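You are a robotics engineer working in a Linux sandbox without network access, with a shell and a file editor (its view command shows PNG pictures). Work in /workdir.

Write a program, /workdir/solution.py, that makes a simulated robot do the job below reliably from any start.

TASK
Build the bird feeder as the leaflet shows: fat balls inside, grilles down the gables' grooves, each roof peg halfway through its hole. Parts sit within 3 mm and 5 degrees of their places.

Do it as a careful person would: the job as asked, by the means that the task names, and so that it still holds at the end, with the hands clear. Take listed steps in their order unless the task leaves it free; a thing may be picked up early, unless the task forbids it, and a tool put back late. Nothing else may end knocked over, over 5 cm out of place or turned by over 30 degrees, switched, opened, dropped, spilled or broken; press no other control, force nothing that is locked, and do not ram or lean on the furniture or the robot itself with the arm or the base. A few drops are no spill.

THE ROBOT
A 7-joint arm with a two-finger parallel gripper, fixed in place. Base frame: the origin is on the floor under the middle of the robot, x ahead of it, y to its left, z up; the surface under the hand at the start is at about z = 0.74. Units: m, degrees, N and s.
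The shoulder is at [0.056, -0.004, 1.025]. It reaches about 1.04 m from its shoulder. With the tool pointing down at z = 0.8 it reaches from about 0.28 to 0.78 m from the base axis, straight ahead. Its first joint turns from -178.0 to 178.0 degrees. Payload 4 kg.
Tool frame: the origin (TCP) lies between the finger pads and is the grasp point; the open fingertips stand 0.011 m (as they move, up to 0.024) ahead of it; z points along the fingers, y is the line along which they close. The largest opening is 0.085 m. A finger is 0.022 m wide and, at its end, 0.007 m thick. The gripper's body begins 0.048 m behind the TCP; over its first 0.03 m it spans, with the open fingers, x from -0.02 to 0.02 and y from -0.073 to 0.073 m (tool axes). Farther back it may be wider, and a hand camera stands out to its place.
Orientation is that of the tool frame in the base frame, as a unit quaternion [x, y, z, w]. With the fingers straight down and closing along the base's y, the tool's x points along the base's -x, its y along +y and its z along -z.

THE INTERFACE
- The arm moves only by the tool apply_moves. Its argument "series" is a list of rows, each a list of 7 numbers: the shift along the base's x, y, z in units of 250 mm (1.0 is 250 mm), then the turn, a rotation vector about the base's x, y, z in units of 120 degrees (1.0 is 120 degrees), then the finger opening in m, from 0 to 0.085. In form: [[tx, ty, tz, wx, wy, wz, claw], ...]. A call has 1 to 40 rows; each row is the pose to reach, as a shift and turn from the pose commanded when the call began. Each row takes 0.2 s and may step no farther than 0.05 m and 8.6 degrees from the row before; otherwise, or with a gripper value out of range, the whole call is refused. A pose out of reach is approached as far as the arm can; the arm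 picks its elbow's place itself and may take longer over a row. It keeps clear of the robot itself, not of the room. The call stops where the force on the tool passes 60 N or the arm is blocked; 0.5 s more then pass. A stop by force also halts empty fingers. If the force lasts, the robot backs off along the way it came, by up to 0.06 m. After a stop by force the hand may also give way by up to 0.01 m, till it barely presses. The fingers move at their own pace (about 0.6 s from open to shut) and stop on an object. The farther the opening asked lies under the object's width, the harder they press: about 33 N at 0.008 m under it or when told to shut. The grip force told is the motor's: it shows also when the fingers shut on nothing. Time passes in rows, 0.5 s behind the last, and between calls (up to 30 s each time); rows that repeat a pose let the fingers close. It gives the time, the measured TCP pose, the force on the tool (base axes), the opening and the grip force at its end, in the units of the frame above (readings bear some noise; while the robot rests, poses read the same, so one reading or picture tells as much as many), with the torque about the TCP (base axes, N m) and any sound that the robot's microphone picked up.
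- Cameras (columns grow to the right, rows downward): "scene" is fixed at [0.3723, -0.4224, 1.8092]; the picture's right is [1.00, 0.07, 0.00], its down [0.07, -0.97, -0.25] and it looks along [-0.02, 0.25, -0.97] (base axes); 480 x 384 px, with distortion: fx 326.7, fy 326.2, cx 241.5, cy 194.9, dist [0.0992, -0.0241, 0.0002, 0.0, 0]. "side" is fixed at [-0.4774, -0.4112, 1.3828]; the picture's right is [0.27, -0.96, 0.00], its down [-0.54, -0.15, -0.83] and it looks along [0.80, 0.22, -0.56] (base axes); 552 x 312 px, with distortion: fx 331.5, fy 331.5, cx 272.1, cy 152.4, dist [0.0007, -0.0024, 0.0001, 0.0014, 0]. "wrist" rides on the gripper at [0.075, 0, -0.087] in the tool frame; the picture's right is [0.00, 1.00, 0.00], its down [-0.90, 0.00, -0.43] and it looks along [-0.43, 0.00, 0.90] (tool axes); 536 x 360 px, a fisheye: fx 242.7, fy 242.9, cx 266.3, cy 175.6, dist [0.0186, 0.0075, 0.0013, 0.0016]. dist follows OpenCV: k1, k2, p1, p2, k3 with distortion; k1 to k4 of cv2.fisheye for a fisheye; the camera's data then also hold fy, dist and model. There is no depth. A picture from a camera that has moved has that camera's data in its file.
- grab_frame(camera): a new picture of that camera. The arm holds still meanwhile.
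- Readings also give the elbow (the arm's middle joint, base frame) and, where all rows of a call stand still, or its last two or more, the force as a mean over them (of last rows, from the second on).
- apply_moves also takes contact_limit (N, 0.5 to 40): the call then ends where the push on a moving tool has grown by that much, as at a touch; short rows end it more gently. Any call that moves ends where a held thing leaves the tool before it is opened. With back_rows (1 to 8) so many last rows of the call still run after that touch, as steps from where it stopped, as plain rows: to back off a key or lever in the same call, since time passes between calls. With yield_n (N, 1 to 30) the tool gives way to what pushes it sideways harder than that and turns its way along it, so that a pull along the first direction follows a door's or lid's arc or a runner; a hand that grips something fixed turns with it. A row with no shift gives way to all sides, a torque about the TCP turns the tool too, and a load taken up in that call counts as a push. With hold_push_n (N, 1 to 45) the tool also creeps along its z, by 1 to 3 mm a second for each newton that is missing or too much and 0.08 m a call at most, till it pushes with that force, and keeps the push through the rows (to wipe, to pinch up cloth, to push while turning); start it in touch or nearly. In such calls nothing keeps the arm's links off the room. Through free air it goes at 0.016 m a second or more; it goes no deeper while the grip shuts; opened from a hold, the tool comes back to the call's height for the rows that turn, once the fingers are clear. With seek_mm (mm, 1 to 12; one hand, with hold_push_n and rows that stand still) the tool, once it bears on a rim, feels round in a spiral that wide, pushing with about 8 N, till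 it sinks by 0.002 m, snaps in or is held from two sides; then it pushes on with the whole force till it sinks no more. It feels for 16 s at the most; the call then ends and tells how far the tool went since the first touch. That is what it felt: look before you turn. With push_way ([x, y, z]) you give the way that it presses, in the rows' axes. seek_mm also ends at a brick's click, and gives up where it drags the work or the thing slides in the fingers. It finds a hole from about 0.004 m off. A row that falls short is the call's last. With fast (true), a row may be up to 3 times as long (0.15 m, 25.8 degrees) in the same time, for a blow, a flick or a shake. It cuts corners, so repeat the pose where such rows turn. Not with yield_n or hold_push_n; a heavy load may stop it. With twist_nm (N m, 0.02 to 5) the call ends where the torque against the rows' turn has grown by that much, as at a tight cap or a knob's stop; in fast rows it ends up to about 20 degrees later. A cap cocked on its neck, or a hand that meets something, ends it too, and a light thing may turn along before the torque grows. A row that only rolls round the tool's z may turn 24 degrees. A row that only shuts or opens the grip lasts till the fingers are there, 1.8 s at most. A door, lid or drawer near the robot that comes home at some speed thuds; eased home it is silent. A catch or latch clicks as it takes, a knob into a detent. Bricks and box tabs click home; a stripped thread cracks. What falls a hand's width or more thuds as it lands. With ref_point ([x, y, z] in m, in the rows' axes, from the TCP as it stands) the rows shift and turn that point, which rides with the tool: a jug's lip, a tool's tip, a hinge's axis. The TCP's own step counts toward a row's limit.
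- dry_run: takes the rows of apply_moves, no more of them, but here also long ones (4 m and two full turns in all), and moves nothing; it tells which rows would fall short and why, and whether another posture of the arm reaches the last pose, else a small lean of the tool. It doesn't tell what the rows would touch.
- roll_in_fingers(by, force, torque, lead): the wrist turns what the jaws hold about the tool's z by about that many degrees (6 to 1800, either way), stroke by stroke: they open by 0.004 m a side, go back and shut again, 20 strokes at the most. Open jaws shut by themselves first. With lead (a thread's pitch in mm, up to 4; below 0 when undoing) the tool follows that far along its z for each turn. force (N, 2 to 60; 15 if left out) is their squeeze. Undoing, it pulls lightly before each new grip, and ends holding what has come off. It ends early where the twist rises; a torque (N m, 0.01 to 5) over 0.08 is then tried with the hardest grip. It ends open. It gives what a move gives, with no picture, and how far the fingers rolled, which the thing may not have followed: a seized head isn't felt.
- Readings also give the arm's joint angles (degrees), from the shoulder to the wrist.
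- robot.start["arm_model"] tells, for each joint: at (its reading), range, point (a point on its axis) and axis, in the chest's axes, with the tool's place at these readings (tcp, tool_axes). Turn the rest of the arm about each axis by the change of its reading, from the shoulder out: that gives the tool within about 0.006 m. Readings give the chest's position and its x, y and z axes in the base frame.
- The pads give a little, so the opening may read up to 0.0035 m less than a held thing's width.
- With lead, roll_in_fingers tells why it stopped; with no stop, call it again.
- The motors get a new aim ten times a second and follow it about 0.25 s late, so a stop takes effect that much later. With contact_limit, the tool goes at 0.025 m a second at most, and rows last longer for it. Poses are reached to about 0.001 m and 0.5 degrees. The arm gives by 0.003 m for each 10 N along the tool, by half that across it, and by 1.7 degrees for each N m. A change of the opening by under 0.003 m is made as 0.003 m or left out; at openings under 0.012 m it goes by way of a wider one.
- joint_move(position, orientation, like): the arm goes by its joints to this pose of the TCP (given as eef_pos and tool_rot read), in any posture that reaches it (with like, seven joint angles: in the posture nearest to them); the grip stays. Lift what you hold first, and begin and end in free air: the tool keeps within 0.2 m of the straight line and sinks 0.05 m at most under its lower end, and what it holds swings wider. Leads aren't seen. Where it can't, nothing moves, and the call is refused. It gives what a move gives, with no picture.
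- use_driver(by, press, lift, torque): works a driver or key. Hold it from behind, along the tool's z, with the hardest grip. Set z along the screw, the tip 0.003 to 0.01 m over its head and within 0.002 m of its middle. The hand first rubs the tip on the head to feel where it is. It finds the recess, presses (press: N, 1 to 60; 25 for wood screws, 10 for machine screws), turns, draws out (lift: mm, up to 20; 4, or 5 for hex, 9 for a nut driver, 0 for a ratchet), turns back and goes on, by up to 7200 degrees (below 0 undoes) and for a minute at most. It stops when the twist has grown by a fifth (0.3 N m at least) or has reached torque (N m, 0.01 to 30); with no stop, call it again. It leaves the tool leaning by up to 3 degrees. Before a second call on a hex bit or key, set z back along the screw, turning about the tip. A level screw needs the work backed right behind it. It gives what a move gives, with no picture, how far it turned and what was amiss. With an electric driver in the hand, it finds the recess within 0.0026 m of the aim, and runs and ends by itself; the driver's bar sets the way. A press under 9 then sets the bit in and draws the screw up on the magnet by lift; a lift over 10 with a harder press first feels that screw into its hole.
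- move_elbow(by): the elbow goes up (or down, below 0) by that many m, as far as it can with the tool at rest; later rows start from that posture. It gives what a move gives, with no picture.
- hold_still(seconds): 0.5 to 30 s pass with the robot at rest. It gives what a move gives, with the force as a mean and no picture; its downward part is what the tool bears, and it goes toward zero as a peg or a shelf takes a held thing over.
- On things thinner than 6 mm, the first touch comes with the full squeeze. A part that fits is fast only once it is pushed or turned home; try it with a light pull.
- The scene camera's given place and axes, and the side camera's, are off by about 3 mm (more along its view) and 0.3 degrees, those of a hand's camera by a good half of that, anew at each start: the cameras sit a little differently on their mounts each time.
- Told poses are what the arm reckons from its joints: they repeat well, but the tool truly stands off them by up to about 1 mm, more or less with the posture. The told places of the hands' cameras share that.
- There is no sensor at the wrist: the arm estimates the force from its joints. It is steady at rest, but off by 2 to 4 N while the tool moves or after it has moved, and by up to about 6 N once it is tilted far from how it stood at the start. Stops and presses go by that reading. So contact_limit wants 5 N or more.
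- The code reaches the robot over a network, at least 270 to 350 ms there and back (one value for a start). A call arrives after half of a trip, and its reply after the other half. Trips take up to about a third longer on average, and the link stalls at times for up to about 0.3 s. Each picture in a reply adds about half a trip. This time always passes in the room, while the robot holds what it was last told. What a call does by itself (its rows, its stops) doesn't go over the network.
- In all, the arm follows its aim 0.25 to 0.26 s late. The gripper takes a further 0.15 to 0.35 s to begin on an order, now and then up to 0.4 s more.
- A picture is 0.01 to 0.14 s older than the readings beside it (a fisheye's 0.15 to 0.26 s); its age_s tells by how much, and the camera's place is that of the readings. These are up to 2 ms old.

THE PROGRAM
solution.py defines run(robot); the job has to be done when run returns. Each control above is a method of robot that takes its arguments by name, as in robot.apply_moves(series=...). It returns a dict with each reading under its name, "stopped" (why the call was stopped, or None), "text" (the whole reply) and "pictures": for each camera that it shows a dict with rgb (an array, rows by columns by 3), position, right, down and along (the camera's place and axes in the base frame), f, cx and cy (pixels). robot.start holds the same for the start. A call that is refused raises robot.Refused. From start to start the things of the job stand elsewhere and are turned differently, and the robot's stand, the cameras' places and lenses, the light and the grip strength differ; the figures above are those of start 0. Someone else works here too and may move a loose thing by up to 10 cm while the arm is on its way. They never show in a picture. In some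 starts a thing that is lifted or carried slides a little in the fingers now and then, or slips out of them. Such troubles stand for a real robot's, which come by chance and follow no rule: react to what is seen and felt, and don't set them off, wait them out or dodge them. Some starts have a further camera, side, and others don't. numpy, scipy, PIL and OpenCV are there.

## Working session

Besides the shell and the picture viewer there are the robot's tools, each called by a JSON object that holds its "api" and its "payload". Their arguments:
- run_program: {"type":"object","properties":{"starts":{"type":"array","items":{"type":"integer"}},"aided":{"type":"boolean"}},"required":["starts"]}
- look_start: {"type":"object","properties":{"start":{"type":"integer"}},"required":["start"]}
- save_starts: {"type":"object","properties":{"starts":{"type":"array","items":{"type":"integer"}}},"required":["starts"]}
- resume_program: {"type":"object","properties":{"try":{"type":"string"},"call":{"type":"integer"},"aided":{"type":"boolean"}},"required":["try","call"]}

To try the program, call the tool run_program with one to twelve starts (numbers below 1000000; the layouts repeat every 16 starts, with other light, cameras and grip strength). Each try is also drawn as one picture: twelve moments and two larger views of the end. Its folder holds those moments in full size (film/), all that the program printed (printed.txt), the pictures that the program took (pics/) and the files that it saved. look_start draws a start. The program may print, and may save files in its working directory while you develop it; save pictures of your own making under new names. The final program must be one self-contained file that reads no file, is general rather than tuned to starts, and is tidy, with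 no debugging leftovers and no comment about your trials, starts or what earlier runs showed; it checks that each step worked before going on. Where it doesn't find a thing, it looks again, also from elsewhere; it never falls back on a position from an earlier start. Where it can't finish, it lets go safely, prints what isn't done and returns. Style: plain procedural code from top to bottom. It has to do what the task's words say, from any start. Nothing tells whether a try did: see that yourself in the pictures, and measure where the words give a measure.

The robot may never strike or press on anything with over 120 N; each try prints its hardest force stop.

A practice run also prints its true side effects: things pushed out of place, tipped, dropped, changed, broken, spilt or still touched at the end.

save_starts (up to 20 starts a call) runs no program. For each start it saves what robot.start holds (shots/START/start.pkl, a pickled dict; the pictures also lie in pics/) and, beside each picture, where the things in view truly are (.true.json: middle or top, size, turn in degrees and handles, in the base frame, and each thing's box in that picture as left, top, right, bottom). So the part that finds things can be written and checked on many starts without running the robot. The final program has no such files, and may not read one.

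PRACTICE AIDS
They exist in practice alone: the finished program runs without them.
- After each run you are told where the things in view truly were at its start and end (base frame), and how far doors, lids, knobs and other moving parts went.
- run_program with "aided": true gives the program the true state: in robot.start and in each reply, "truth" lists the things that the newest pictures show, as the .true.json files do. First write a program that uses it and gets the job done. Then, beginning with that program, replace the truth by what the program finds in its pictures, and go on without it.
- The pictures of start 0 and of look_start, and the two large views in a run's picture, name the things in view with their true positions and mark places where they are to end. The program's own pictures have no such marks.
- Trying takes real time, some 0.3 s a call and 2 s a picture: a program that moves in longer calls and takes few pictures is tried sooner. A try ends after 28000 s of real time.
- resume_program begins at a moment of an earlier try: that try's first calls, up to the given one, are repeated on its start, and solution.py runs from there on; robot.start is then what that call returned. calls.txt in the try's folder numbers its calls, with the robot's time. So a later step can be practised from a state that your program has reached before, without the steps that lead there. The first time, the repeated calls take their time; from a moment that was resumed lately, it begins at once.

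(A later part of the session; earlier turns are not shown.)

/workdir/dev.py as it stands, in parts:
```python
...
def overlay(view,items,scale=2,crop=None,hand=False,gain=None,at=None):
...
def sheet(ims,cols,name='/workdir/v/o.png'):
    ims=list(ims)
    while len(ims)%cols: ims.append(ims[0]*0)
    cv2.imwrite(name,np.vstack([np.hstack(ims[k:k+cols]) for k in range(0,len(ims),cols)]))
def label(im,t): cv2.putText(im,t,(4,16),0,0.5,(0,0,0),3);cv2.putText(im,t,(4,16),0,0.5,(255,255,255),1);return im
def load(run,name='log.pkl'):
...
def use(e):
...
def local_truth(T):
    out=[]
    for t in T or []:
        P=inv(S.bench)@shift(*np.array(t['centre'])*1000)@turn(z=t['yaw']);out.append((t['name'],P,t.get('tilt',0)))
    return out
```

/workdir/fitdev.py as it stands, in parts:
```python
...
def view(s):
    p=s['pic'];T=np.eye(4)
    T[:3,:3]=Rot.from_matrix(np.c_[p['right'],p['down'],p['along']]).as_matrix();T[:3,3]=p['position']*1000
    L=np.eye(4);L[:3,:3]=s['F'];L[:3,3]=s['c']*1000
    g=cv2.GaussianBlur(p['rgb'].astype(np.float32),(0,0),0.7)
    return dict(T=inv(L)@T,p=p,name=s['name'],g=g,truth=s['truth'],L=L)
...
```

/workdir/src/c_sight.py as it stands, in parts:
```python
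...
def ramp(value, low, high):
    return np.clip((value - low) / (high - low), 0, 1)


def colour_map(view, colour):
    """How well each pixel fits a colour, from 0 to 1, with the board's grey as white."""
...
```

{"api": "run_program", "payload": {"starts": [512,513,514,515,516,517,518,519,520,521,522,523], "aided": true}}

```text
start 512: the program ran to its end; ended at 318 s after 138 calls; force stops 0; side effects: none; picture: runs/024_start512/film.png
truly, at the start (base frame, m): green gable middle [0.651, -0.12, 0.832], turned -135.0 degrees; wire grille middle [0.565, -0.072, 0.792], turned -135.0 degrees; short roof peg middle [0.242, -0.246, 0.767], turned -135.0 degrees; long perch middle [0.357, -0.131, 0.767], turned -135.0 degrees; sunflower seed cup middle [0.675, -0.055, 0.767], turned -81.0 degrees; green gable middle [0.601, -0.17, 0.832], turned 45.0 degrees; wire grille middle [0.526, -0.033, 0.792], turned -135.0 degrees; short roof peg middle [0.21, -0.214, 0.767], turned -135.0 degrees; long perch middle [0.325, -0.099, 0.767], turned -135.0 degrees; peanut cup middle [0.4, 0.03, 0.767], turned 1.0 degrees; fat ball middle [0.152, -0.279, 0.781], turned -135.0 degrees; fat ball middle [0.063, -0.31, 0.776], turned 135.0 degrees; fat ball middle [-0.01, -0.402, 0.776], turned 77.0 degrees; red feeder roof middle [0.194, -0.477, 0.78], turned -45.0 degrees; feeder floor middle [0.396, -0.29, 0.776], turned -135.0 degrees; joinery board middle [0.357, -0.251, 0.759], turned -135.0 degrees
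truly, at the end (base frame, m): green gable middle [0.629, -0.116, 0.849], turned -135.0 degrees; wire grille middle [0.565, -0.072, 0.792], turned -135.0 degrees; short roof peg middle [0.242, -0.246, 0.767], turned -135.0 degrees; long perch middle [0.395, -0.227, 0.781], turned -135.0 degrees; sunflower seed cup middle [0.675, -0.055, 0.767], turned -81.0 degrees; green gable middle [0.522, -0.202, 0.855], turned 45.0 degrees; wire grille middle [0.526, -0.033, 0.792], turned -135.0 degrees; short roof peg middle [0.21, -0.214, 0.767], turned -135.0 degrees; long perch middle [0.325, -0.099, 0.767], turned -135.0 degrees; peanut cup middle [0.4, 0.03, 0.767], turned 1.0 degrees; fat ball middle [0.152, -0.279, 0.781], turned -135.0 degrees; fat ball middle [0.063, -0.31, 0.776], turned 135.0 degrees; fat ball middle [-0.01, -0.402, 0.776], turned 77.0 degrees; red feeder roof middle [0.24, -0.431, 0.803], turned -68.0 degrees; feeder floor middle [0.396, -0.29, 0.776], turned -135.0 degrees; boiled egg middle [0.021, -0.559, 0.772], turned -135.0 degrees

start 513: the program ran to its end; ended at 505 s after 229 calls; force stops 0; side effects: none; picture: runs/024_start513/film.png
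truly, at the start (base frame, m): green gable middle [0.651, -0.12, 0.832], turned -135.0 degrees; wire grille middle [0.565, -0.072, 0.792], turned -135.0 degrees; short roof peg middle [0.242, -0.246, 0.767], turned -135.0 degrees; long perch middle [0.357, -0.131, 0.767], turned -135.0 degrees; sunflower seed cup middle [0.52, 0.087, 0.767], turned 69.0 degrees; green gable middle [0.601, -0.17, 0.832], turned 45.0 degrees; wire grille middle [0.526, -0.033, 0.792], turned -135.0 degrees; short roof peg middle [0.21, -0.214, 0.767], turned -135.0 degrees; long perch middle [0.325, -0.099, 0.767], turned -135.0 degrees; peanut cup middle [0.455, 0.049, 0.767], turned 136.0 degrees; fat ball middle [0.152, -0.279, 0.781], turned -135.0 degrees; fat ball middle [0.095, -0.336, 0.781], turned -135.0 degrees; fat ball middle [0.0, -0.41, 0.776], turned -168.0 degrees; red feeder roof middle [0.194, -0.477, 0.78], turned -45.0 degrees; feeder floor middle [0.396, -0.29, 0.776], turned -135.0 degrees; joinery board middle [0.357, -0.251, 0.759], turned -135.0 degrees
truly, at the end (base frame, m): green gable middle [0.336, -0.35, 0.839], turned -136.0 degrees; wire grille middle [0.521, -0.053, 0.808], turned -135.0 degrees; short roof peg middle [0.386, -0.234, 0.781], turned -135.0 degrees; long perch middle [0.494, -0.362, 0.745], turned -136.0 degrees; sunflower seed cup middle [0.52, 0.087, 0.767], turned 69.0 degrees; green gable middle [0.458, -0.227, 0.838], turned 45.0 degrees; wire grille middle [0.526, -0.033, 0.792], turned -135.0 degrees; short roof peg middle [0.21, -0.214, 0.767], turned -135.0 degrees; long perch middle [0.326, -0.099, 0.767], turned -135.0 degrees; peanut cup middle [0.267, -0.053, 0.755], turned 86.0 degrees; fat ball middle [0.152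, -0.279, 0.781], turned -135.0 degrees; fat ball middle [0.095, -0.336, 0.781], turned -135.0 degrees; fat ball middle [0.0, -0.41, 0.776], turned -168.0 degrees; red feeder roof middle [0.257, -0.404, 0.803], turned -57.0 degrees; joinery board middle [0.357, -0.251, 0.759], turned -135.0 degrees; feeder floor middle [0.396, -0.29, 0.776], turned -135.0 degrees

start 514: the program ran to its end; ended at 349 s after 157 calls; force stops 0; side effects: none; picture: runs/024_start514/film.png
truly, at the start (base frame, m): green gable middle [0.595, 0.425, 0.832], turned -90.0 degrees; wire grille middle [0.5, 0.399, 0.792], turned -90.0 degrees; short roof peg middle [0.395, 0.047, 0.767], turned -90.0 degrees; long perch middle [0.395, 0.21, 0.767], turned -90.0 degrees; sunflower seed cup middle [0.294, 0.234, 0.761], turned -163.0 degrees; green gable middle [0.595, 0.355, 0.832], turned 90.0 degrees; wire grille middle [0.445, 0.399, 0.792], turned -90.0 degrees; short roof peg middle [0.35, 0.047, 0.767], turned -90.0 degrees; long perch middle [0.35, 0.21, 0.767], turned -90.0 degrees; peanut cup middle [0.366, 0.408, 0.767], turned 151.0 degrees; fat ball middle [0.355, -0.04, 0.781], turned -90.0 degrees; fat ball middle [0.355, -0.12, 0.781], turned -90.0 degrees; fat ball middle [0.36, -0.295, 0.764], turned 37.0 degrees; red feeder roof middle [0.539, -0.174, 0.78], turned 167.0 degrees; feeder floor middle [0.535, 0.125, 0.776], turned -90.0 degrees; joinery board middle [0.48, 0.125, 0.759], turned -90.0 degrees
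truly, at the end (base frame, m): green gable middle [0.537, 0.281, 0.804], turned -73.0 degrees; wire grille middle [0.482, 0.387, 0.795], turned -90.0 degrees; short roof peg middle [0.395, 0.047, 0.767], turned -90.0 degrees; long perch middle [0.419, 0.2, 0.757], turned -90.0 degrees; sunflower seed cup middle [0.294, 0.234, 0.761], turned -163.0 degrees; green gable middle [0.582, 0.255, 0.799], turned 95.0 degrees; wire grille middle [0.444, 0.399, 0.792], turned -90.0 degrees; short roof peg middle [0.35, 0.047, 0.767], turned -90.0 degrees; long perch middle [0.35, 0.21, 0.767], turned -90.0 degrees; peanut cup middle [0.366, 0.408, 0.767], turned 151.0 degrees; fat ball middle [0.355, -0.04, 0.781], turned -90.0 degrees; fat ball middle [0.355, -0.12, 0.781], turned -90.0 degrees; fat ball middle [0.36, -0.295, 0.764], turned 37.0 degrees; red feeder roof middle [0.546, -0.072, 0.795], turned 136.0 degrees; feeder floor middle [0.535, 0.125, 0.776], turned -90.0 degrees; joinery board middle [0.48, 0.125, 0.759], turned -90.0 degrees

start 515: the program ran to its end; ended at 313 s after 129 calls; force stops 0; side effects: none; picture: runs/024_start515/film.png
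truly, at the start (base frame, m): green gable middle [0.757, -0.014, 0.832], turned -135.0 degrees; wire grille middle [0.671, 0.035, 0.792], turned -135.0 degrees; short roof peg middle [0.348, -0.14, 0.767], turned -135.0 degrees; long perch middle [0.463, -0.025, 0.767], turned -135.0 degrees; sunflower seed cup middle [0.613, 0.118, 0.767], turned 169.0 degrees; green gable middle [0.707, -0.064, 0.832], turned 45.0 degrees; wire grille middle [0.632, 0.073, 0.792], turned -135.0 degrees; short roof peg middle [0.316, -0.108, 0.767], turned -135.0 degrees; long perch middle [0.431, 0.007, 0.767], turned -135.0 degrees; peanut cup middle [0.422, 0.072, 0.762], turned -63.0 degrees; fat ball middle [0.258, -0.173, 0.781], turned -135.0 degrees; fat ball middle [0.201, -0.23, 0.781], turned -135.0 degrees; fat ball middle [0.081, -0.355, 0.764], turned -54.0 degrees; red feeder roof middle [0.3, -0.371, 0.78], turned -45.0 degrees; joinery board middle [0.463, -0.145, 0.759], turned -135.0 degrees; feeder floor middle [0.502, -0.184, 0.776], turned -135.0 degrees
truly, at the end (base frame, m): green gable middle [0.592, -0.231, 0.817], turned -134.0 degrees; wire grille middle [0.448, 0.029, 0.775], turned 50.0 degrees; short roof peg middle [0.348, -0.14, 0.767], turned -135.0 degrees; long perch middle [0.464, -0.025, 0.767], turned -135.0 degrees; sunflower seed cup middle [0.613, 0.118, 0.767], turned 169.0 degrees; green gable middle [0.589, -0.082, 0.85], turned 42.0 degrees; wire grille middle [0.632, 0.073, 0.792], turned -135.0 degrees; short roof peg middle [0.316, -0.108, 0.767], turned -135.0 degrees; long perch middle [0.431, 0.007, 0.767], turned -135.0 degrees; peanut cup middle [0.422, 0.073, 0.762], turned -62.0 degrees; fat ball middle [0.258, -0.173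, 0.781], turned -135.0 degrees; fat ball middle [0.201, -0.23, 0.781], turned -135.0 degrees; fat ball middle [0.081, -0.355, 0.764], turned -54.0 degrees; red feeder roof middle [0.322, -0.354, 0.78], turned -54.0 degrees; boiled egg middle [0.127, -0.453, 0.772], turned -135.0 degrees; small honey pot middle [0.194, -0.52, 0.766], turned -135.0 degrees

start 516: the program ran to its end; ended at 526 s after 231 calls; force stops 0; side effects: none; picture: runs/024_start516/film.png
truly, at the start (base frame, m): green gable middle [0.792, -0.12, 0.832], turned -135.0 degrees; wire grille middle [0.706, -0.072, 0.792], turned -135.0 degrees; short roof peg middle [0.383, -0.246, 0.767], turned -135.0 degrees; long perch middle [0.498, -0.131, 0.767], turned -135.0 degrees; sunflower seed cup middle [0.699, 0.095, 0.761], turned 47.0 degrees; green gable middle [0.742, -0.17, 0.832], turned 45.0 degrees; wire grille middle [0.668, -0.033, 0.792], turned -135.0 degrees; short roof peg middle [0.351, -0.214, 0.767], turned -135.0 degrees; long perch middle [0.467, -0.099, 0.767], turned -135.0 degrees; peanut cup middle [0.574, 0.017, 0.767], turned -21.0 degrees; fat ball middle [0.293, -0.279, 0.781], turned -135.0 degrees; fat ball middle [0.216, -0.3, 0.776], turned 124.0 degrees; fat ball middle [0.135, -0.482, 0.764], turned -107.0 degrees; red feeder roof middle [0.306, -0.48, 0.78], turned 42.0 degrees; joinery board middle [0.499, -0.251, 0.759], turned -135.0 degrees; feeder floor middle [0.538, -0.29, 0.776], turned -135.0 degrees
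truly, at the end (base frame, m): green gable middle [0.475, -0.353, 0.838], turned -135.0 degrees; wire grille middle [0.677, -0.136, 0.778], turned 178.0 degrees; short roof peg middle [0.383, -0.246, 0.767], turned -135.0 degrees; long perch middle [0.669, -0.362, 0.745], turned 45.0 degrees; sunflower seed cup middle [0.699, 0.095, 0.761], turned 47.0 degrees; green gable middle [0.6, -0.228, 0.838], turned 45.0 degrees; wire grille middle [0.562, -0.099, 0.776], turned -152.0 degrees; short roof peg middle [0.351, -0.214, 0.767], turned -135.0 degrees; long perch middle [0.467, -0.099, 0.767], turned -135.0 degrees; peanut cup middle [0.492, -0.321, 0.791], turned 179.0 degrees; fat ball middle [0.293, -0.279, 0.781], turned -135.0 degrees; fat ball middle [0.216, -0.3, 0.776], turned 124.0 degrees; fat ball middle [0.135, -0.482, 0.764], turned -107.0 degrees; red feeder roof middle [0.405, -0.294, 0.829], turned -123.0 degrees; joinery board middle [0.499, -0.251, 0.759], turned -135.0 degrees; feeder floor middle [0.538, -0.29, 0.776], turned -135.0 degrees

start 517: the program ran to its end; ended at 310 s after 138 calls; force stops 0; side effects: none; picture: runs/024_start517/film.png
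truly, at the start (base frame, m): green gable middle [0.495, 0.375, 0.832], turned -90.0 degrees; wire grille middle [0.4, 0.349, 0.792], turned -90.0 degrees; short roof peg middle [0.295, -0.003, 0.767], turned -90.0 degrees; long perch middle [0.295, 0.16, 0.767], turned -90.0 degrees; sunflower seed cup middle [0.265, 0.455, 0.763], turned 133.0 degrees; green gable middle [0.495, 0.305, 0.832], turned 90.0 degrees; wire grille middle [0.345, 0.349, 0.792], turned -90.0 degrees; short roof peg middle [0.25, -0.003, 0.767], turned -90.0 degrees; long perch middle [0.25, 0.16, 0.767], turned -90.0 degrees; peanut cup middle [0.177, 0.298, 0.76], turned 102.0 degrees; fat ball middle [0.255, -0.09, 0.781], turned -90.0 degrees; fat ball middle [0.218, -0.283, 0.776], turned 29.0 degrees; fat ball middle [0.39, -0.319, 0.764], turned 8.0 degrees; red feeder roof middle [0.425, -0.2, 0.78], turned 0.0 degrees; feeder floor middle [0.435, 0.075, 0.776], turned -90.0 degrees; joinery board middle [0.38, 0.075, 0.759], turned -90.0 degrees
truly, at the end (base frame, m): green gable middle [0.485, 0.31, 0.849], turned -90.0 degrees; wire grille middle [0.4, 0.349, 0.792], turned -90.0 degrees; short roof peg middle [0.295, -0.003, 0.767], turned -90.0 degrees; long perch middle [0.389, 0.131, 0.797], turned -101.0 degrees; sunflower seed cup middle [0.265, 0.456, 0.763], turned 132.0 degrees; green gable middle [0.425, 0.129, 0.784], turned -5.0 degrees; wire grille middle [0.345, 0.349, 0.792], turned -90.0 degrees; short roof peg middle [0.25, -0.003, 0.767], turned -90.0 degrees; long perch middle [0.25, 0.16, 0.767], turned -90.0 degrees; peanut cup middle [0.177, 0.298, 0.76], turned 102.0 degrees; fat ball middle [0.255, -0.09, 0.781], turned -90.0 degrees; fat ball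 middle [0.218, -0.283, 0.776], turned 29.0 degrees; fat ball middle [0.39, -0.319, 0.764], turned 8.0 degrees; red feeder roof middle [0.429, -0.089, 0.797], turned -40.0 degrees; feeder floor middle [0.435, 0.075, 0.776], turned -90.0 degrees; joinery board middle [0.38, 0.075, 0.759], turned -90.0 degrees

start 518: the program ran to its end; ended at 322 s after 138 calls; force stops 0; side effects: none; picture: runs/024_start518/film.png
truly, at the start (base frame, m): green gable middle [0.686, -0.085, 0.832], turned -135.0 degrees; wire grille middle [0.6, -0.036, 0.792], turned -135.0 degrees; short roof peg middle [0.277, -0.211, 0.767], turned -135.0 degrees; long perch middle [0.392, -0.096, 0.767], turned -135.0 degrees; sunflower seed cup middle [0.715, 0.008, 0.761], turned -92.0 degrees; green gable middle [0.636, -0.134, 0.832], turned 45.0 degrees; wire grille middle [0.561, 0.003, 0.792], turned -135.0 degrees; short roof peg middle [0.245, -0.179, 0.767], turned -135.0 degrees; long perch middle [0.361, -0.064, 0.767], turned -135.0 degrees; peanut cup middle [0.499, 0.008, 0.767], turned -68.0 degrees; fat ball middle [0.187, -0.244, 0.781], turned -135.0 degrees; fat ball middle [0.131, -0.301, 0.781], turned -135.0 degrees; fat ball middle [-0.054, -0.399, 0.764], turned -164.0 degrees; red feeder roof middle [0.23, -0.442, 0.78], turned -45.0 degrees; feeder floor middle [0.431, -0.255, 0.776], turned -135.0 degrees; bird feeder leaflet middle [0.534, -0.484, 0.873], turned -135.0 degrees
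truly, at the end (base frame, m): green gable middle [0.658, -0.113, 0.849], turned -133.0 degrees; wire grille middle [0.6, -0.036, 0.792], turned -135.0 degrees; short roof peg middle [0.277, -0.211, 0.767], turned -135.0 degrees; long perch middle [0.44, -0.16, 0.8], turned -114.0 degrees; sunflower seed cup middle [0.715, 0.008, 0.761], turned -92.0 degrees; green gable middle [0.58, -0.158, 0.831], turned 45.0 degrees; wire grille middle [0.561, 0.003, 0.792], turned -135.0 degrees; short roof peg middle [0.245, -0.179, 0.767], turned -135.0 degrees; long perch middle [0.361, -0.064, 0.767], turned -135.0 degrees; peanut cup middle [0.499, 0.008, 0.767], turned -68.0 degrees; fat ball middle [0.187, -0.244, 0.781], turned -135.0 degrees; fat ball middle [0.131, -0.301, 0.781], turned -135.0 degrees; fat ball middle [-0.054, -0.399, 0.764], turned -164.0 degrees; red feeder roof middle [0.295, -0.366, 0.796], turned -8.0 degrees; feeder floor middle [0.431, -0.255, 0.776], turned -135.0 degrees; joinery board middle [0.393, -0.216, 0.759], turned -135.0 degrees

start 519: the program ran to its end; ended at 339 s after 141 calls; force stops 0; side effects: none; picture: runs/024_start519/film.png
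truly, at the start (base frame, m): green gable middle [0.65, -0.191, 0.832], turned -135.0 degrees; wire grille middle [0.565, -0.142, 0.792], turned -135.0 degrees; short roof peg middle [0.242, -0.317, 0.767], turned -135.0 degrees; long perch middle [0.357, -0.202, 0.767], turned -135.0 degrees; sunflower seed cup middle [0.453, 0.002, 0.767], turned -42.0 degrees; green gable middle [0.601, -0.241, 0.832], turned 45.0 degrees; wire grille middle [0.526, -0.103, 0.792], turned -135.0 degrees; short roof peg middle [0.21, -0.285, 0.767], turned -135.0 degrees; long perch middle [0.325, -0.17, 0.767], turned -135.0 degrees; peanut cup middle [0.267, -0.15, 0.761], turned 173.0 degrees; fat ball middle [-0.047, -0.483, 0.764], turned 113.0 degrees; fat ball middle [0.095, -0.407, 0.781], turned -135.0 degrees; fat ball middle [0.039, -0.463, 0.781], turned -135.0 degrees; red feeder roof middle [0.194, -0.548, 0.78], turned -45.0 degrees; joinery board middle [0.357, -0.322, 0.759], turned -135.0 degrees
truly, at the end (base frame, m): green gable middle [0.641, -0.19, 0.849], turned -135.0 degrees; wire grille middle [0.565, -0.142, 0.792], turned -135.0 degrees; short roof peg middle [0.242, -0.317, 0.767], turned -135.0 degrees; long perch middle [0.357, -0.202, 0.767], turned -135.0 degrees; sunflower seed cup middle [0.453, 0.002, 0.767], turned -42.0 degrees; green gable middle [0.525, -0.271, 0.855], turned 45.0 degrees; wire grille middle [0.526, -0.103, 0.792], turned -135.0 degrees; short roof peg middle [0.21, -0.285, 0.767], turned -135.0 degrees; long perch middle [0.325, -0.17, 0.767], turned -135.0 degrees; peanut cup middle [0.267, -0.15, 0.761], turned 173.0 degrees; fat ball middle [-0.047, -0.483, 0.764], turned 113.0 degrees; fat ball middle [0.095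, -0.407, 0.781], turned -135.0 degrees; fat ball middle [0.039, -0.463, 0.781], turned -135.0 degrees; red feeder roof middle [0.333, -0.389, 0.815], turned 4.0 degrees; feeder floor middle [0.396, -0.361, 0.776], turned -135.0 degrees; joinery board middle [0.357, -0.322, 0.759], turned -135.0 degrees

start 520: the program ran to its end; ended at 538 s after 250 calls; force stops 0; side effects: none; picture: runs/024_start520/film.png
truly, at the start (base frame, m): green gable middle [0.827, -0.085, 0.832], turned -135.0 degrees; wire grille middle [0.742, -0.036, 0.792], turned -135.0 degrees; short roof peg middle [0.419, -0.211, 0.767], turned -135.0 degrees; long perch middle [0.534, -0.096, 0.767], turned -135.0 degrees; sunflower seed cup middle [0.865, -0.01, 0.763], turned 136.0 degrees; green gable middle [0.778, -0.135, 0.832], turned 45.0 degrees; wire grille middle [0.703, 0.003, 0.792], turned -135.0 degrees; short roof peg middle [0.387, -0.179, 0.767], turned -135.0 degrees; long perch middle [0.502, -0.064, 0.767], turned -135.0 degrees; peanut cup middle [0.512, 0.024, 0.761], turned 27.0 degrees; fat ball middle [0.329, -0.244, 0.781], turned -135.0 degrees; fat ball middle [0.272, -0.301, 0.781], turned -135.0 degrees; fat ball middle [0.199, -0.397, 0.776], turned 41.0 degrees; red feeder roof middle [0.371, -0.442, 0.78], turned -45.0 degrees; pepper shaker middle [0.134, -0.46, 0.769], turned -135.0 degrees; boiled egg middle [0.198, -0.523, 0.772], turned -135.0 degrees
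truly, at the end (base frame, m): green gable middle [0.508, -0.32, 0.839], turned -135.0 degrees; wire grille middle [0.75, -0.041, 0.77], turned -102.0 degrees; short roof peg middle [0.495, -0.264, 0.781], turned 97.0 degrees; long perch middle [0.534, -0.096, 0.767], turned -135.0 degrees; sunflower seed cup middle [0.866, -0.01, 0.763], turned 136.0 degrees; green gable middle [0.636, -0.193, 0.838], turned 45.0 degrees; wire grille middle [0.702, -0.047, 0.778], turned -110.0 degrees; short roof peg middle [0.387, -0.179, 0.767], turned -135.0 degrees; long perch middle [0.502, -0.064, 0.767], turned -135.0 degrees; peanut cup middle [0.487, -0.184, 0.767], turned -6.0 degrees; fat ball middle [0.329, -0.244, 0.781], turned -135.0 degrees; fat ball middle [0.272, -0.301, 0.781], turned -135.0 degrees; fat ball middle [0.199, -0.397, 0.776], turned 41.0 degrees; red feeder roof middle [0.587, -0.303, 0.856], turned 27.0 degrees; joinery board middle [0.534, -0.216, 0.759], turned -135.0 degrees; feeder floor middle [0.573, -0.255, 0.776], turned -135.0 degrees

start 521: the program ran to its end; ended at 320 s after 138 calls; force stops 0; side effects: none; picture: runs/024_start521/film.png
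truly, at the start (base frame, m): green gable middle [0.595, 0.375, 0.832], turned -90.0 degrees; wire grille middle [0.5, 0.349, 0.792], turned -90.0 degrees; short roof peg middle [0.395, -0.003, 0.767], turned -90.0 degrees; long perch middle [0.395, 0.16, 0.767], turned -90.0 degrees; sunflower seed cup middle [0.3, 0.441, 0.763], turned -91.0 degrees; green gable middle [0.595, 0.305, 0.832], turned 90.0 degrees; wire grille middle [0.445, 0.349, 0.792], turned -90.0 degrees; short roof peg middle [0.35, -0.003, 0.767], turned -90.0 degrees; long perch middle [0.35, 0.16, 0.767], turned -90.0 degrees; peanut cup middle [0.296, 0.124, 0.761], turned 171.0 degrees; fat ball middle [0.355, -0.09, 0.781], turned -90.0 degrees; fat ball middle [0.31, -0.159, 0.776], turned 101.0 degrees; fat ball middle [0.302, -0.333, 0.764], turned 123.0 degrees; red feeder roof middle [0.482, -0.237, 0.78], turned -5.0 degrees; joinery board middle [0.48, 0.075, 0.759], turned -90.0 degrees; feeder floor middle [0.535, 0.075, 0.776], turned -90.0 degrees
truly, at the end (base frame, m): green gable middle [0.543, 0.348, 0.848], turned -90.0 degrees; wire grille middle [0.499, 0.349, 0.792], turned -90.0 degrees; short roof peg middle [0.395, -0.003, 0.767], turned -90.0 degrees; long perch middle [0.525, 0.081, 0.781], turned -90.0 degrees; sunflower seed cup middle [0.301, 0.442, 0.763], turned -91.0 degrees; green gable middle [0.577, 0.265, 0.831], turned 90.0 degrees; wire grille middle [0.445, 0.349, 0.792], turned -90.0 degrees; short roof peg middle [0.35, -0.003, 0.767], turned -90.0 degrees; long perch middle [0.35, 0.16, 0.767], turned -90.0 degrees; peanut cup middle [0.295, 0.124, 0.761], turned 171.0 degrees; fat ball middle [0.355, -0.09, 0.781], turned -90.0 degrees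; fat ball middle [0.31, -0.159, 0.776], turned 101.0 degrees; fat ball middle [0.302, -0.333, 0.764], turned 123.0 degrees; red feeder roof middle [0.492, -0.184, 0.784], turned -18.0 degrees; boiled egg middle [0.46, -0.38, 0.772], turned -90.0 degrees; small honey pot middle [0.555, -0.38, 0.766], turned -90.0 degrees

start 522: the program ran to its end; ended at 502 s after 216 calls; force stops 0; side effects: feeder cup on the floor; picture: runs/024_start522/film.png
truly, at the start (base frame, m): green gable middle [0.545, 0.375, 0.832], turned -90.0 degrees; wire grille middle [0.45, 0.349, 0.792], turned -90.0 degrees; short roof peg middle [0.345, -0.003, 0.767], turned -90.0 degrees; long perch middle [0.345, 0.16, 0.767], turned -90.0 degrees; sunflower seed cup middle [0.297, 0.429, 0.767], turned 94.0 degrees; green gable middle [0.545, 0.305, 0.832], turned 90.0 degrees; wire grille middle [0.395, 0.349, 0.792], turned -90.0 degrees; short roof peg middle [0.3, -0.003, 0.767], turned -90.0 degrees; long perch middle [0.3, 0.16, 0.767], turned -90.0 degrees; peanut cup middle [0.235, 0.155, 0.755], turned 166.0 degrees; fat ball middle [0.305, -0.09, 0.781], turned -90.0 degrees; fat ball middle [0.305, -0.17, 0.781], turned -90.0 degrees; fat ball middle [0.242, -0.375, 0.764], turned -104.0 degrees; red feeder roof middle [0.475, -0.2, 0.78], turned 0.0 degrees; feeder floor middle [0.485, 0.075, 0.776], turned -90.0 degrees; joinery board middle [0.43, 0.075, 0.759], turned -90.0 degrees
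truly, at the end (base frame, m): green gable middle [0.485, -0.013, 0.838], turned -90.0 degrees; wire grille middle [0.565, 0.047, 0.778], turned 179.0 degrees; short roof peg middle [0.39, 0.072, 0.757], turned -111.0 degrees; long perch middle [0.345, 0.16, 0.767], turned -90.0 degrees; sunflower seed cup middle [0.297, 0.429, 0.767], turned 94.0 degrees; green gable middle [0.485, 0.163, 0.838], turned 90.0 degrees; wire grille middle [0.436, 0.164, 0.816], turned -90.0 degrees; short roof peg middle [0.3, -0.003, 0.767], turned -90.0 degrees; long perch middle [0.3, 0.16, 0.767], turned -90.0 degrees; peanut cup middle [0.236, 0.255, 0.015], turned -157.0 degrees; fat ball middle [0.305, -0.09, 0.781], turned -90.0 degrees; fat ball middle [0.305, -0.17, 0.781], turned -90.0 degrees; fat ball middle [0.242, -0.375, 0.764], turned -104.0 degrees; red feeder roof middle [0.478, -0.192, 0.78], turned 2.0 degrees; joinery board middle [0.43, 0.075, 0.759], turned -90.0 degrees; feeder floor middle [0.485, 0.075, 0.776], turned -90.0 degrees

start 523: the program ran to its end; ended at 314 s after 134 calls; force stops 0; side effects: none; picture: runs/024_start523/film.png
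truly, at the start (base frame, m): green gable middle [0.495, 0.425, 0.832], turned -90.0 degrees; wire grille middle [0.4, 0.399, 0.792], turned -90.0 degrees; short roof peg middle [0.295, 0.047, 0.767], turned -90.0 degrees; long perch middle [0.295, 0.21, 0.767], turned -90.0 degrees; sunflower seed cup middle [0.199, 0.437, 0.762], turned -119.0 degrees; green gable middle [0.495, 0.355, 0.832], turned 90.0 degrees; wire grille middle [0.345, 0.399, 0.792], turned -90.0 degrees; short roof peg middle [0.25, 0.047, 0.767], turned -90.0 degrees; long perch middle [0.25, 0.21, 0.767], turned -90.0 degrees; peanut cup middle [0.453, 0.475, 0.767], turned -21.0 degrees; fat ball middle [0.255, -0.04, 0.781], turned -90.0 degrees; fat ball middle [0.255, -0.12, 0.781], turned -90.0 degrees; fat ball middle [0.193, -0.251, 0.764], turned -35.0 degrees; red feeder roof middle [0.425, -0.15, 0.78], turned 0.0 degrees
truly, at the end (base frame, m): green gable middle [0.432, 0.354, 0.797], turned 4.0 degrees; wire grille middle [0.4, 0.399, 0.792], turned -90.0 degrees; short roof peg middle [0.295, 0.047, 0.767], turned -90.0 degrees; long perch middle [0.315, 0.188, 0.757], turned -90.0 degrees; sunflower seed cup middle [0.199, 0.437, 0.762], turned -119.0 degrees; green gable middle [0.495, 0.356, 0.832], turned 90.0 degrees; wire grille middle [0.345, 0.399, 0.792], turned -90.0 degrees; short roof peg middle [0.25, 0.047, 0.767], turned -90.0 degrees; long perch middle [0.25, 0.21, 0.767], turned -90.0 degrees; peanut cup middle [0.453, 0.475, 0.767], turned -21.0 degrees; fat ball middle [0.255, -0.04, 0.781], turned -90.0 degrees; fat ball middle [0.255, -0.12, 0.781], turned -90.0 degrees; fat ball middle [0.193, -0.251, 0.764], turned -35.0 degrees; red feeder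 roof middle [0.442, -0.043, 0.797], turned -40.0 degrees; feeder floor middle [0.435, 0.125, 0.776], turned -90.0 degrees; joinery board middle [0.38, 0.125, 0.759], turned -90.0 degrees
```

```bash
cd /workdir && grep -h "SKIP\|Trace" runs/024_*/log.txt | cut -c1-90 | sed 's/^[^ ]* //' | sort | uniq -c; cat > drops.py <<'E'
from dev import *
def all_drops(pattern='024_*'):
    out=[]
    for d in sorted(glob.glob('runs/'+pattern)):
        run=os.path.basename(d);E=load(run)
        for D in load(run,'drops.pkl'):
            out.append(Record(run=run,E=E[D['first']:D['last']],**D))
    return out
if __name__=='__main__':
    D=all_drops();ims={}
    for k,d in enumerate(D):
        if d.centre is None or len(d.E)<4: print(k,d.run,d.kind,'gone');continue
        e=d.E[3];use(e)
        t=min(local_truth(e['truth']),key=lambda t:norm(t[1][:3,3]-d.centre))
        ims.setdefault(d.kind,[]).append(label(cv2.resize(overlay(e['view'],[],1,crop=(330,300),at=d.centre+(0,0,10)),(264,240)),f"{k} {d.run[-3:]} t{t[2]}"))
    sheet(ims['gable']+ims['grille']+ims['roof'][:6],6)
    print({k:len(v) for k,v in ims.items()})
E
python drops.py
```

```text
      1 SKIP gable Trouble('stopped in row 6: the held thing left the tool; the commanded 
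      1 SKIP grille StopIteration()
      1 SKIP grille Trouble('no place to look from')
      2 SKIP grille Trouble('the hand met something on its way to the grille')
     12 SKIP grille ValueError('min() iterable argument is empty')
      1 SKIP perch Trouble('the hand met something on its way to the perch')
      1 SKIP perch ValueError('min() iterable argument is empty')
      1 SKIP roof peg ValueError('min() iterable argument is empty')
47 024_start522 peanut cup gone
{'gable': 15, 'perch': 10, 'roof': 12, 'grille': 8, 'peanut cup': 3, 'roof peg': 3}
```

View /workdir/v/o.png

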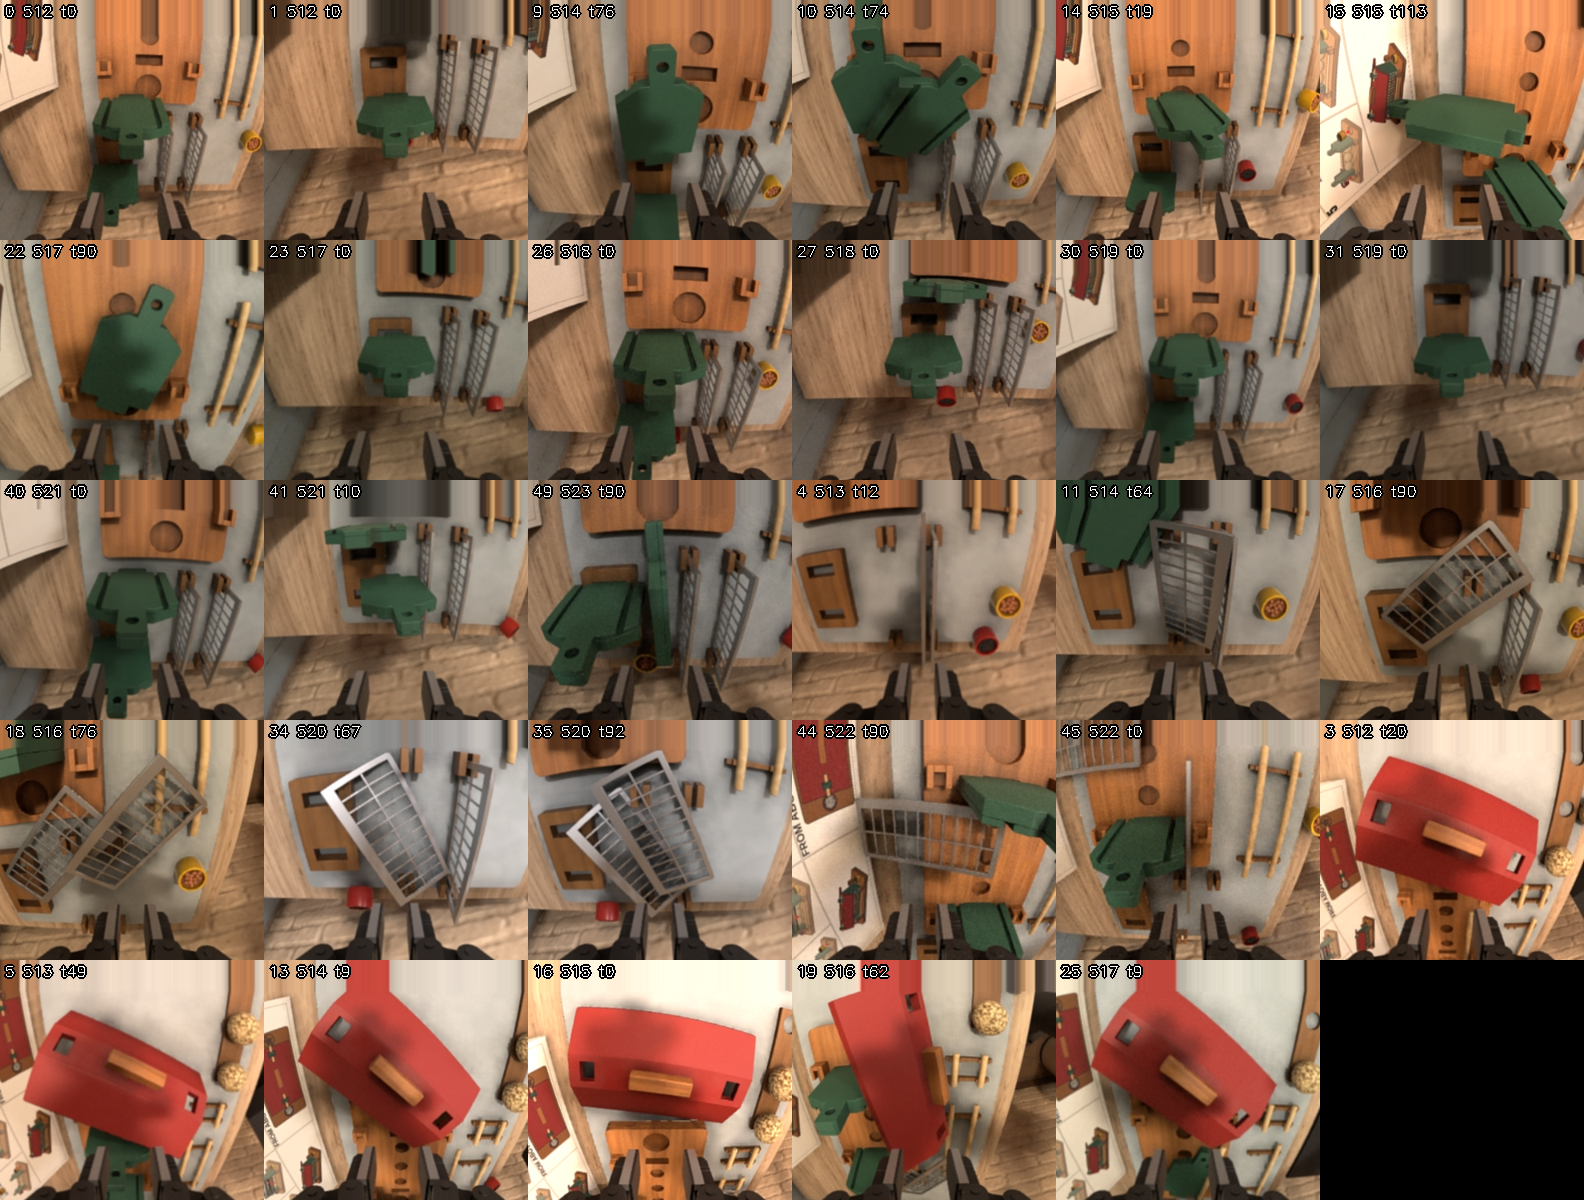

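```bash
cd /workdir && cat > t_mesh.py <<'E'
from drops import *
D=[d for d in all_drops() if d.kind=='grille']
def mesh2(view):
    g=np.log(view.lens['rgb'].astype(np.float32)+12)
    g=cv2.GaussianBlur(g,(0,0),0.6)
    k=cv2.getStructuringElement(cv2.MORPH_ELLIPSE,(5,5))
    thin=np.maximum(cv2.morphologyEx(g,cv2.MORPH_TOPHAT,k),cv2.morphologyEx(g,cv2.MORPH_BLACKHAT,k))
    thin=ramp(thin.mean(axis=2) ,0.04,0.14)
    c=cv2.morphologyEx(thin,cv2.MORPH_CLOSE,cv2.getStructuringElement(cv2.MORPH_ELLIPSE,(13,13)))
    c=cv2.morphologyEx(c,cv2.MORPH_OPEN,cv2.getStructuringElement(cv2.MORPH_ELLIPSE,(15,15)))
    return thin,c
ims=[]
for d in (D[1],D[2],D[4],D[6]):
    e=d.E[1];use(e);v=e['view']
    f=lambda m:cv2.cvtColor((m*255).astype(np.uint8),cv2.COLOR_GRAY2BGR)
    a,b=mesh2(v)
    ims+=[cv2.resize(x,None,fx=.72,fy=.72,interpolation=cv2.INTER_AREA) for x in (overlay(v,[],1),f(colour_map(v,'mesh')),f(a),f(b))]
sheet(ims,4)
E
python t_mesh.py
```

```text
(no output)
```

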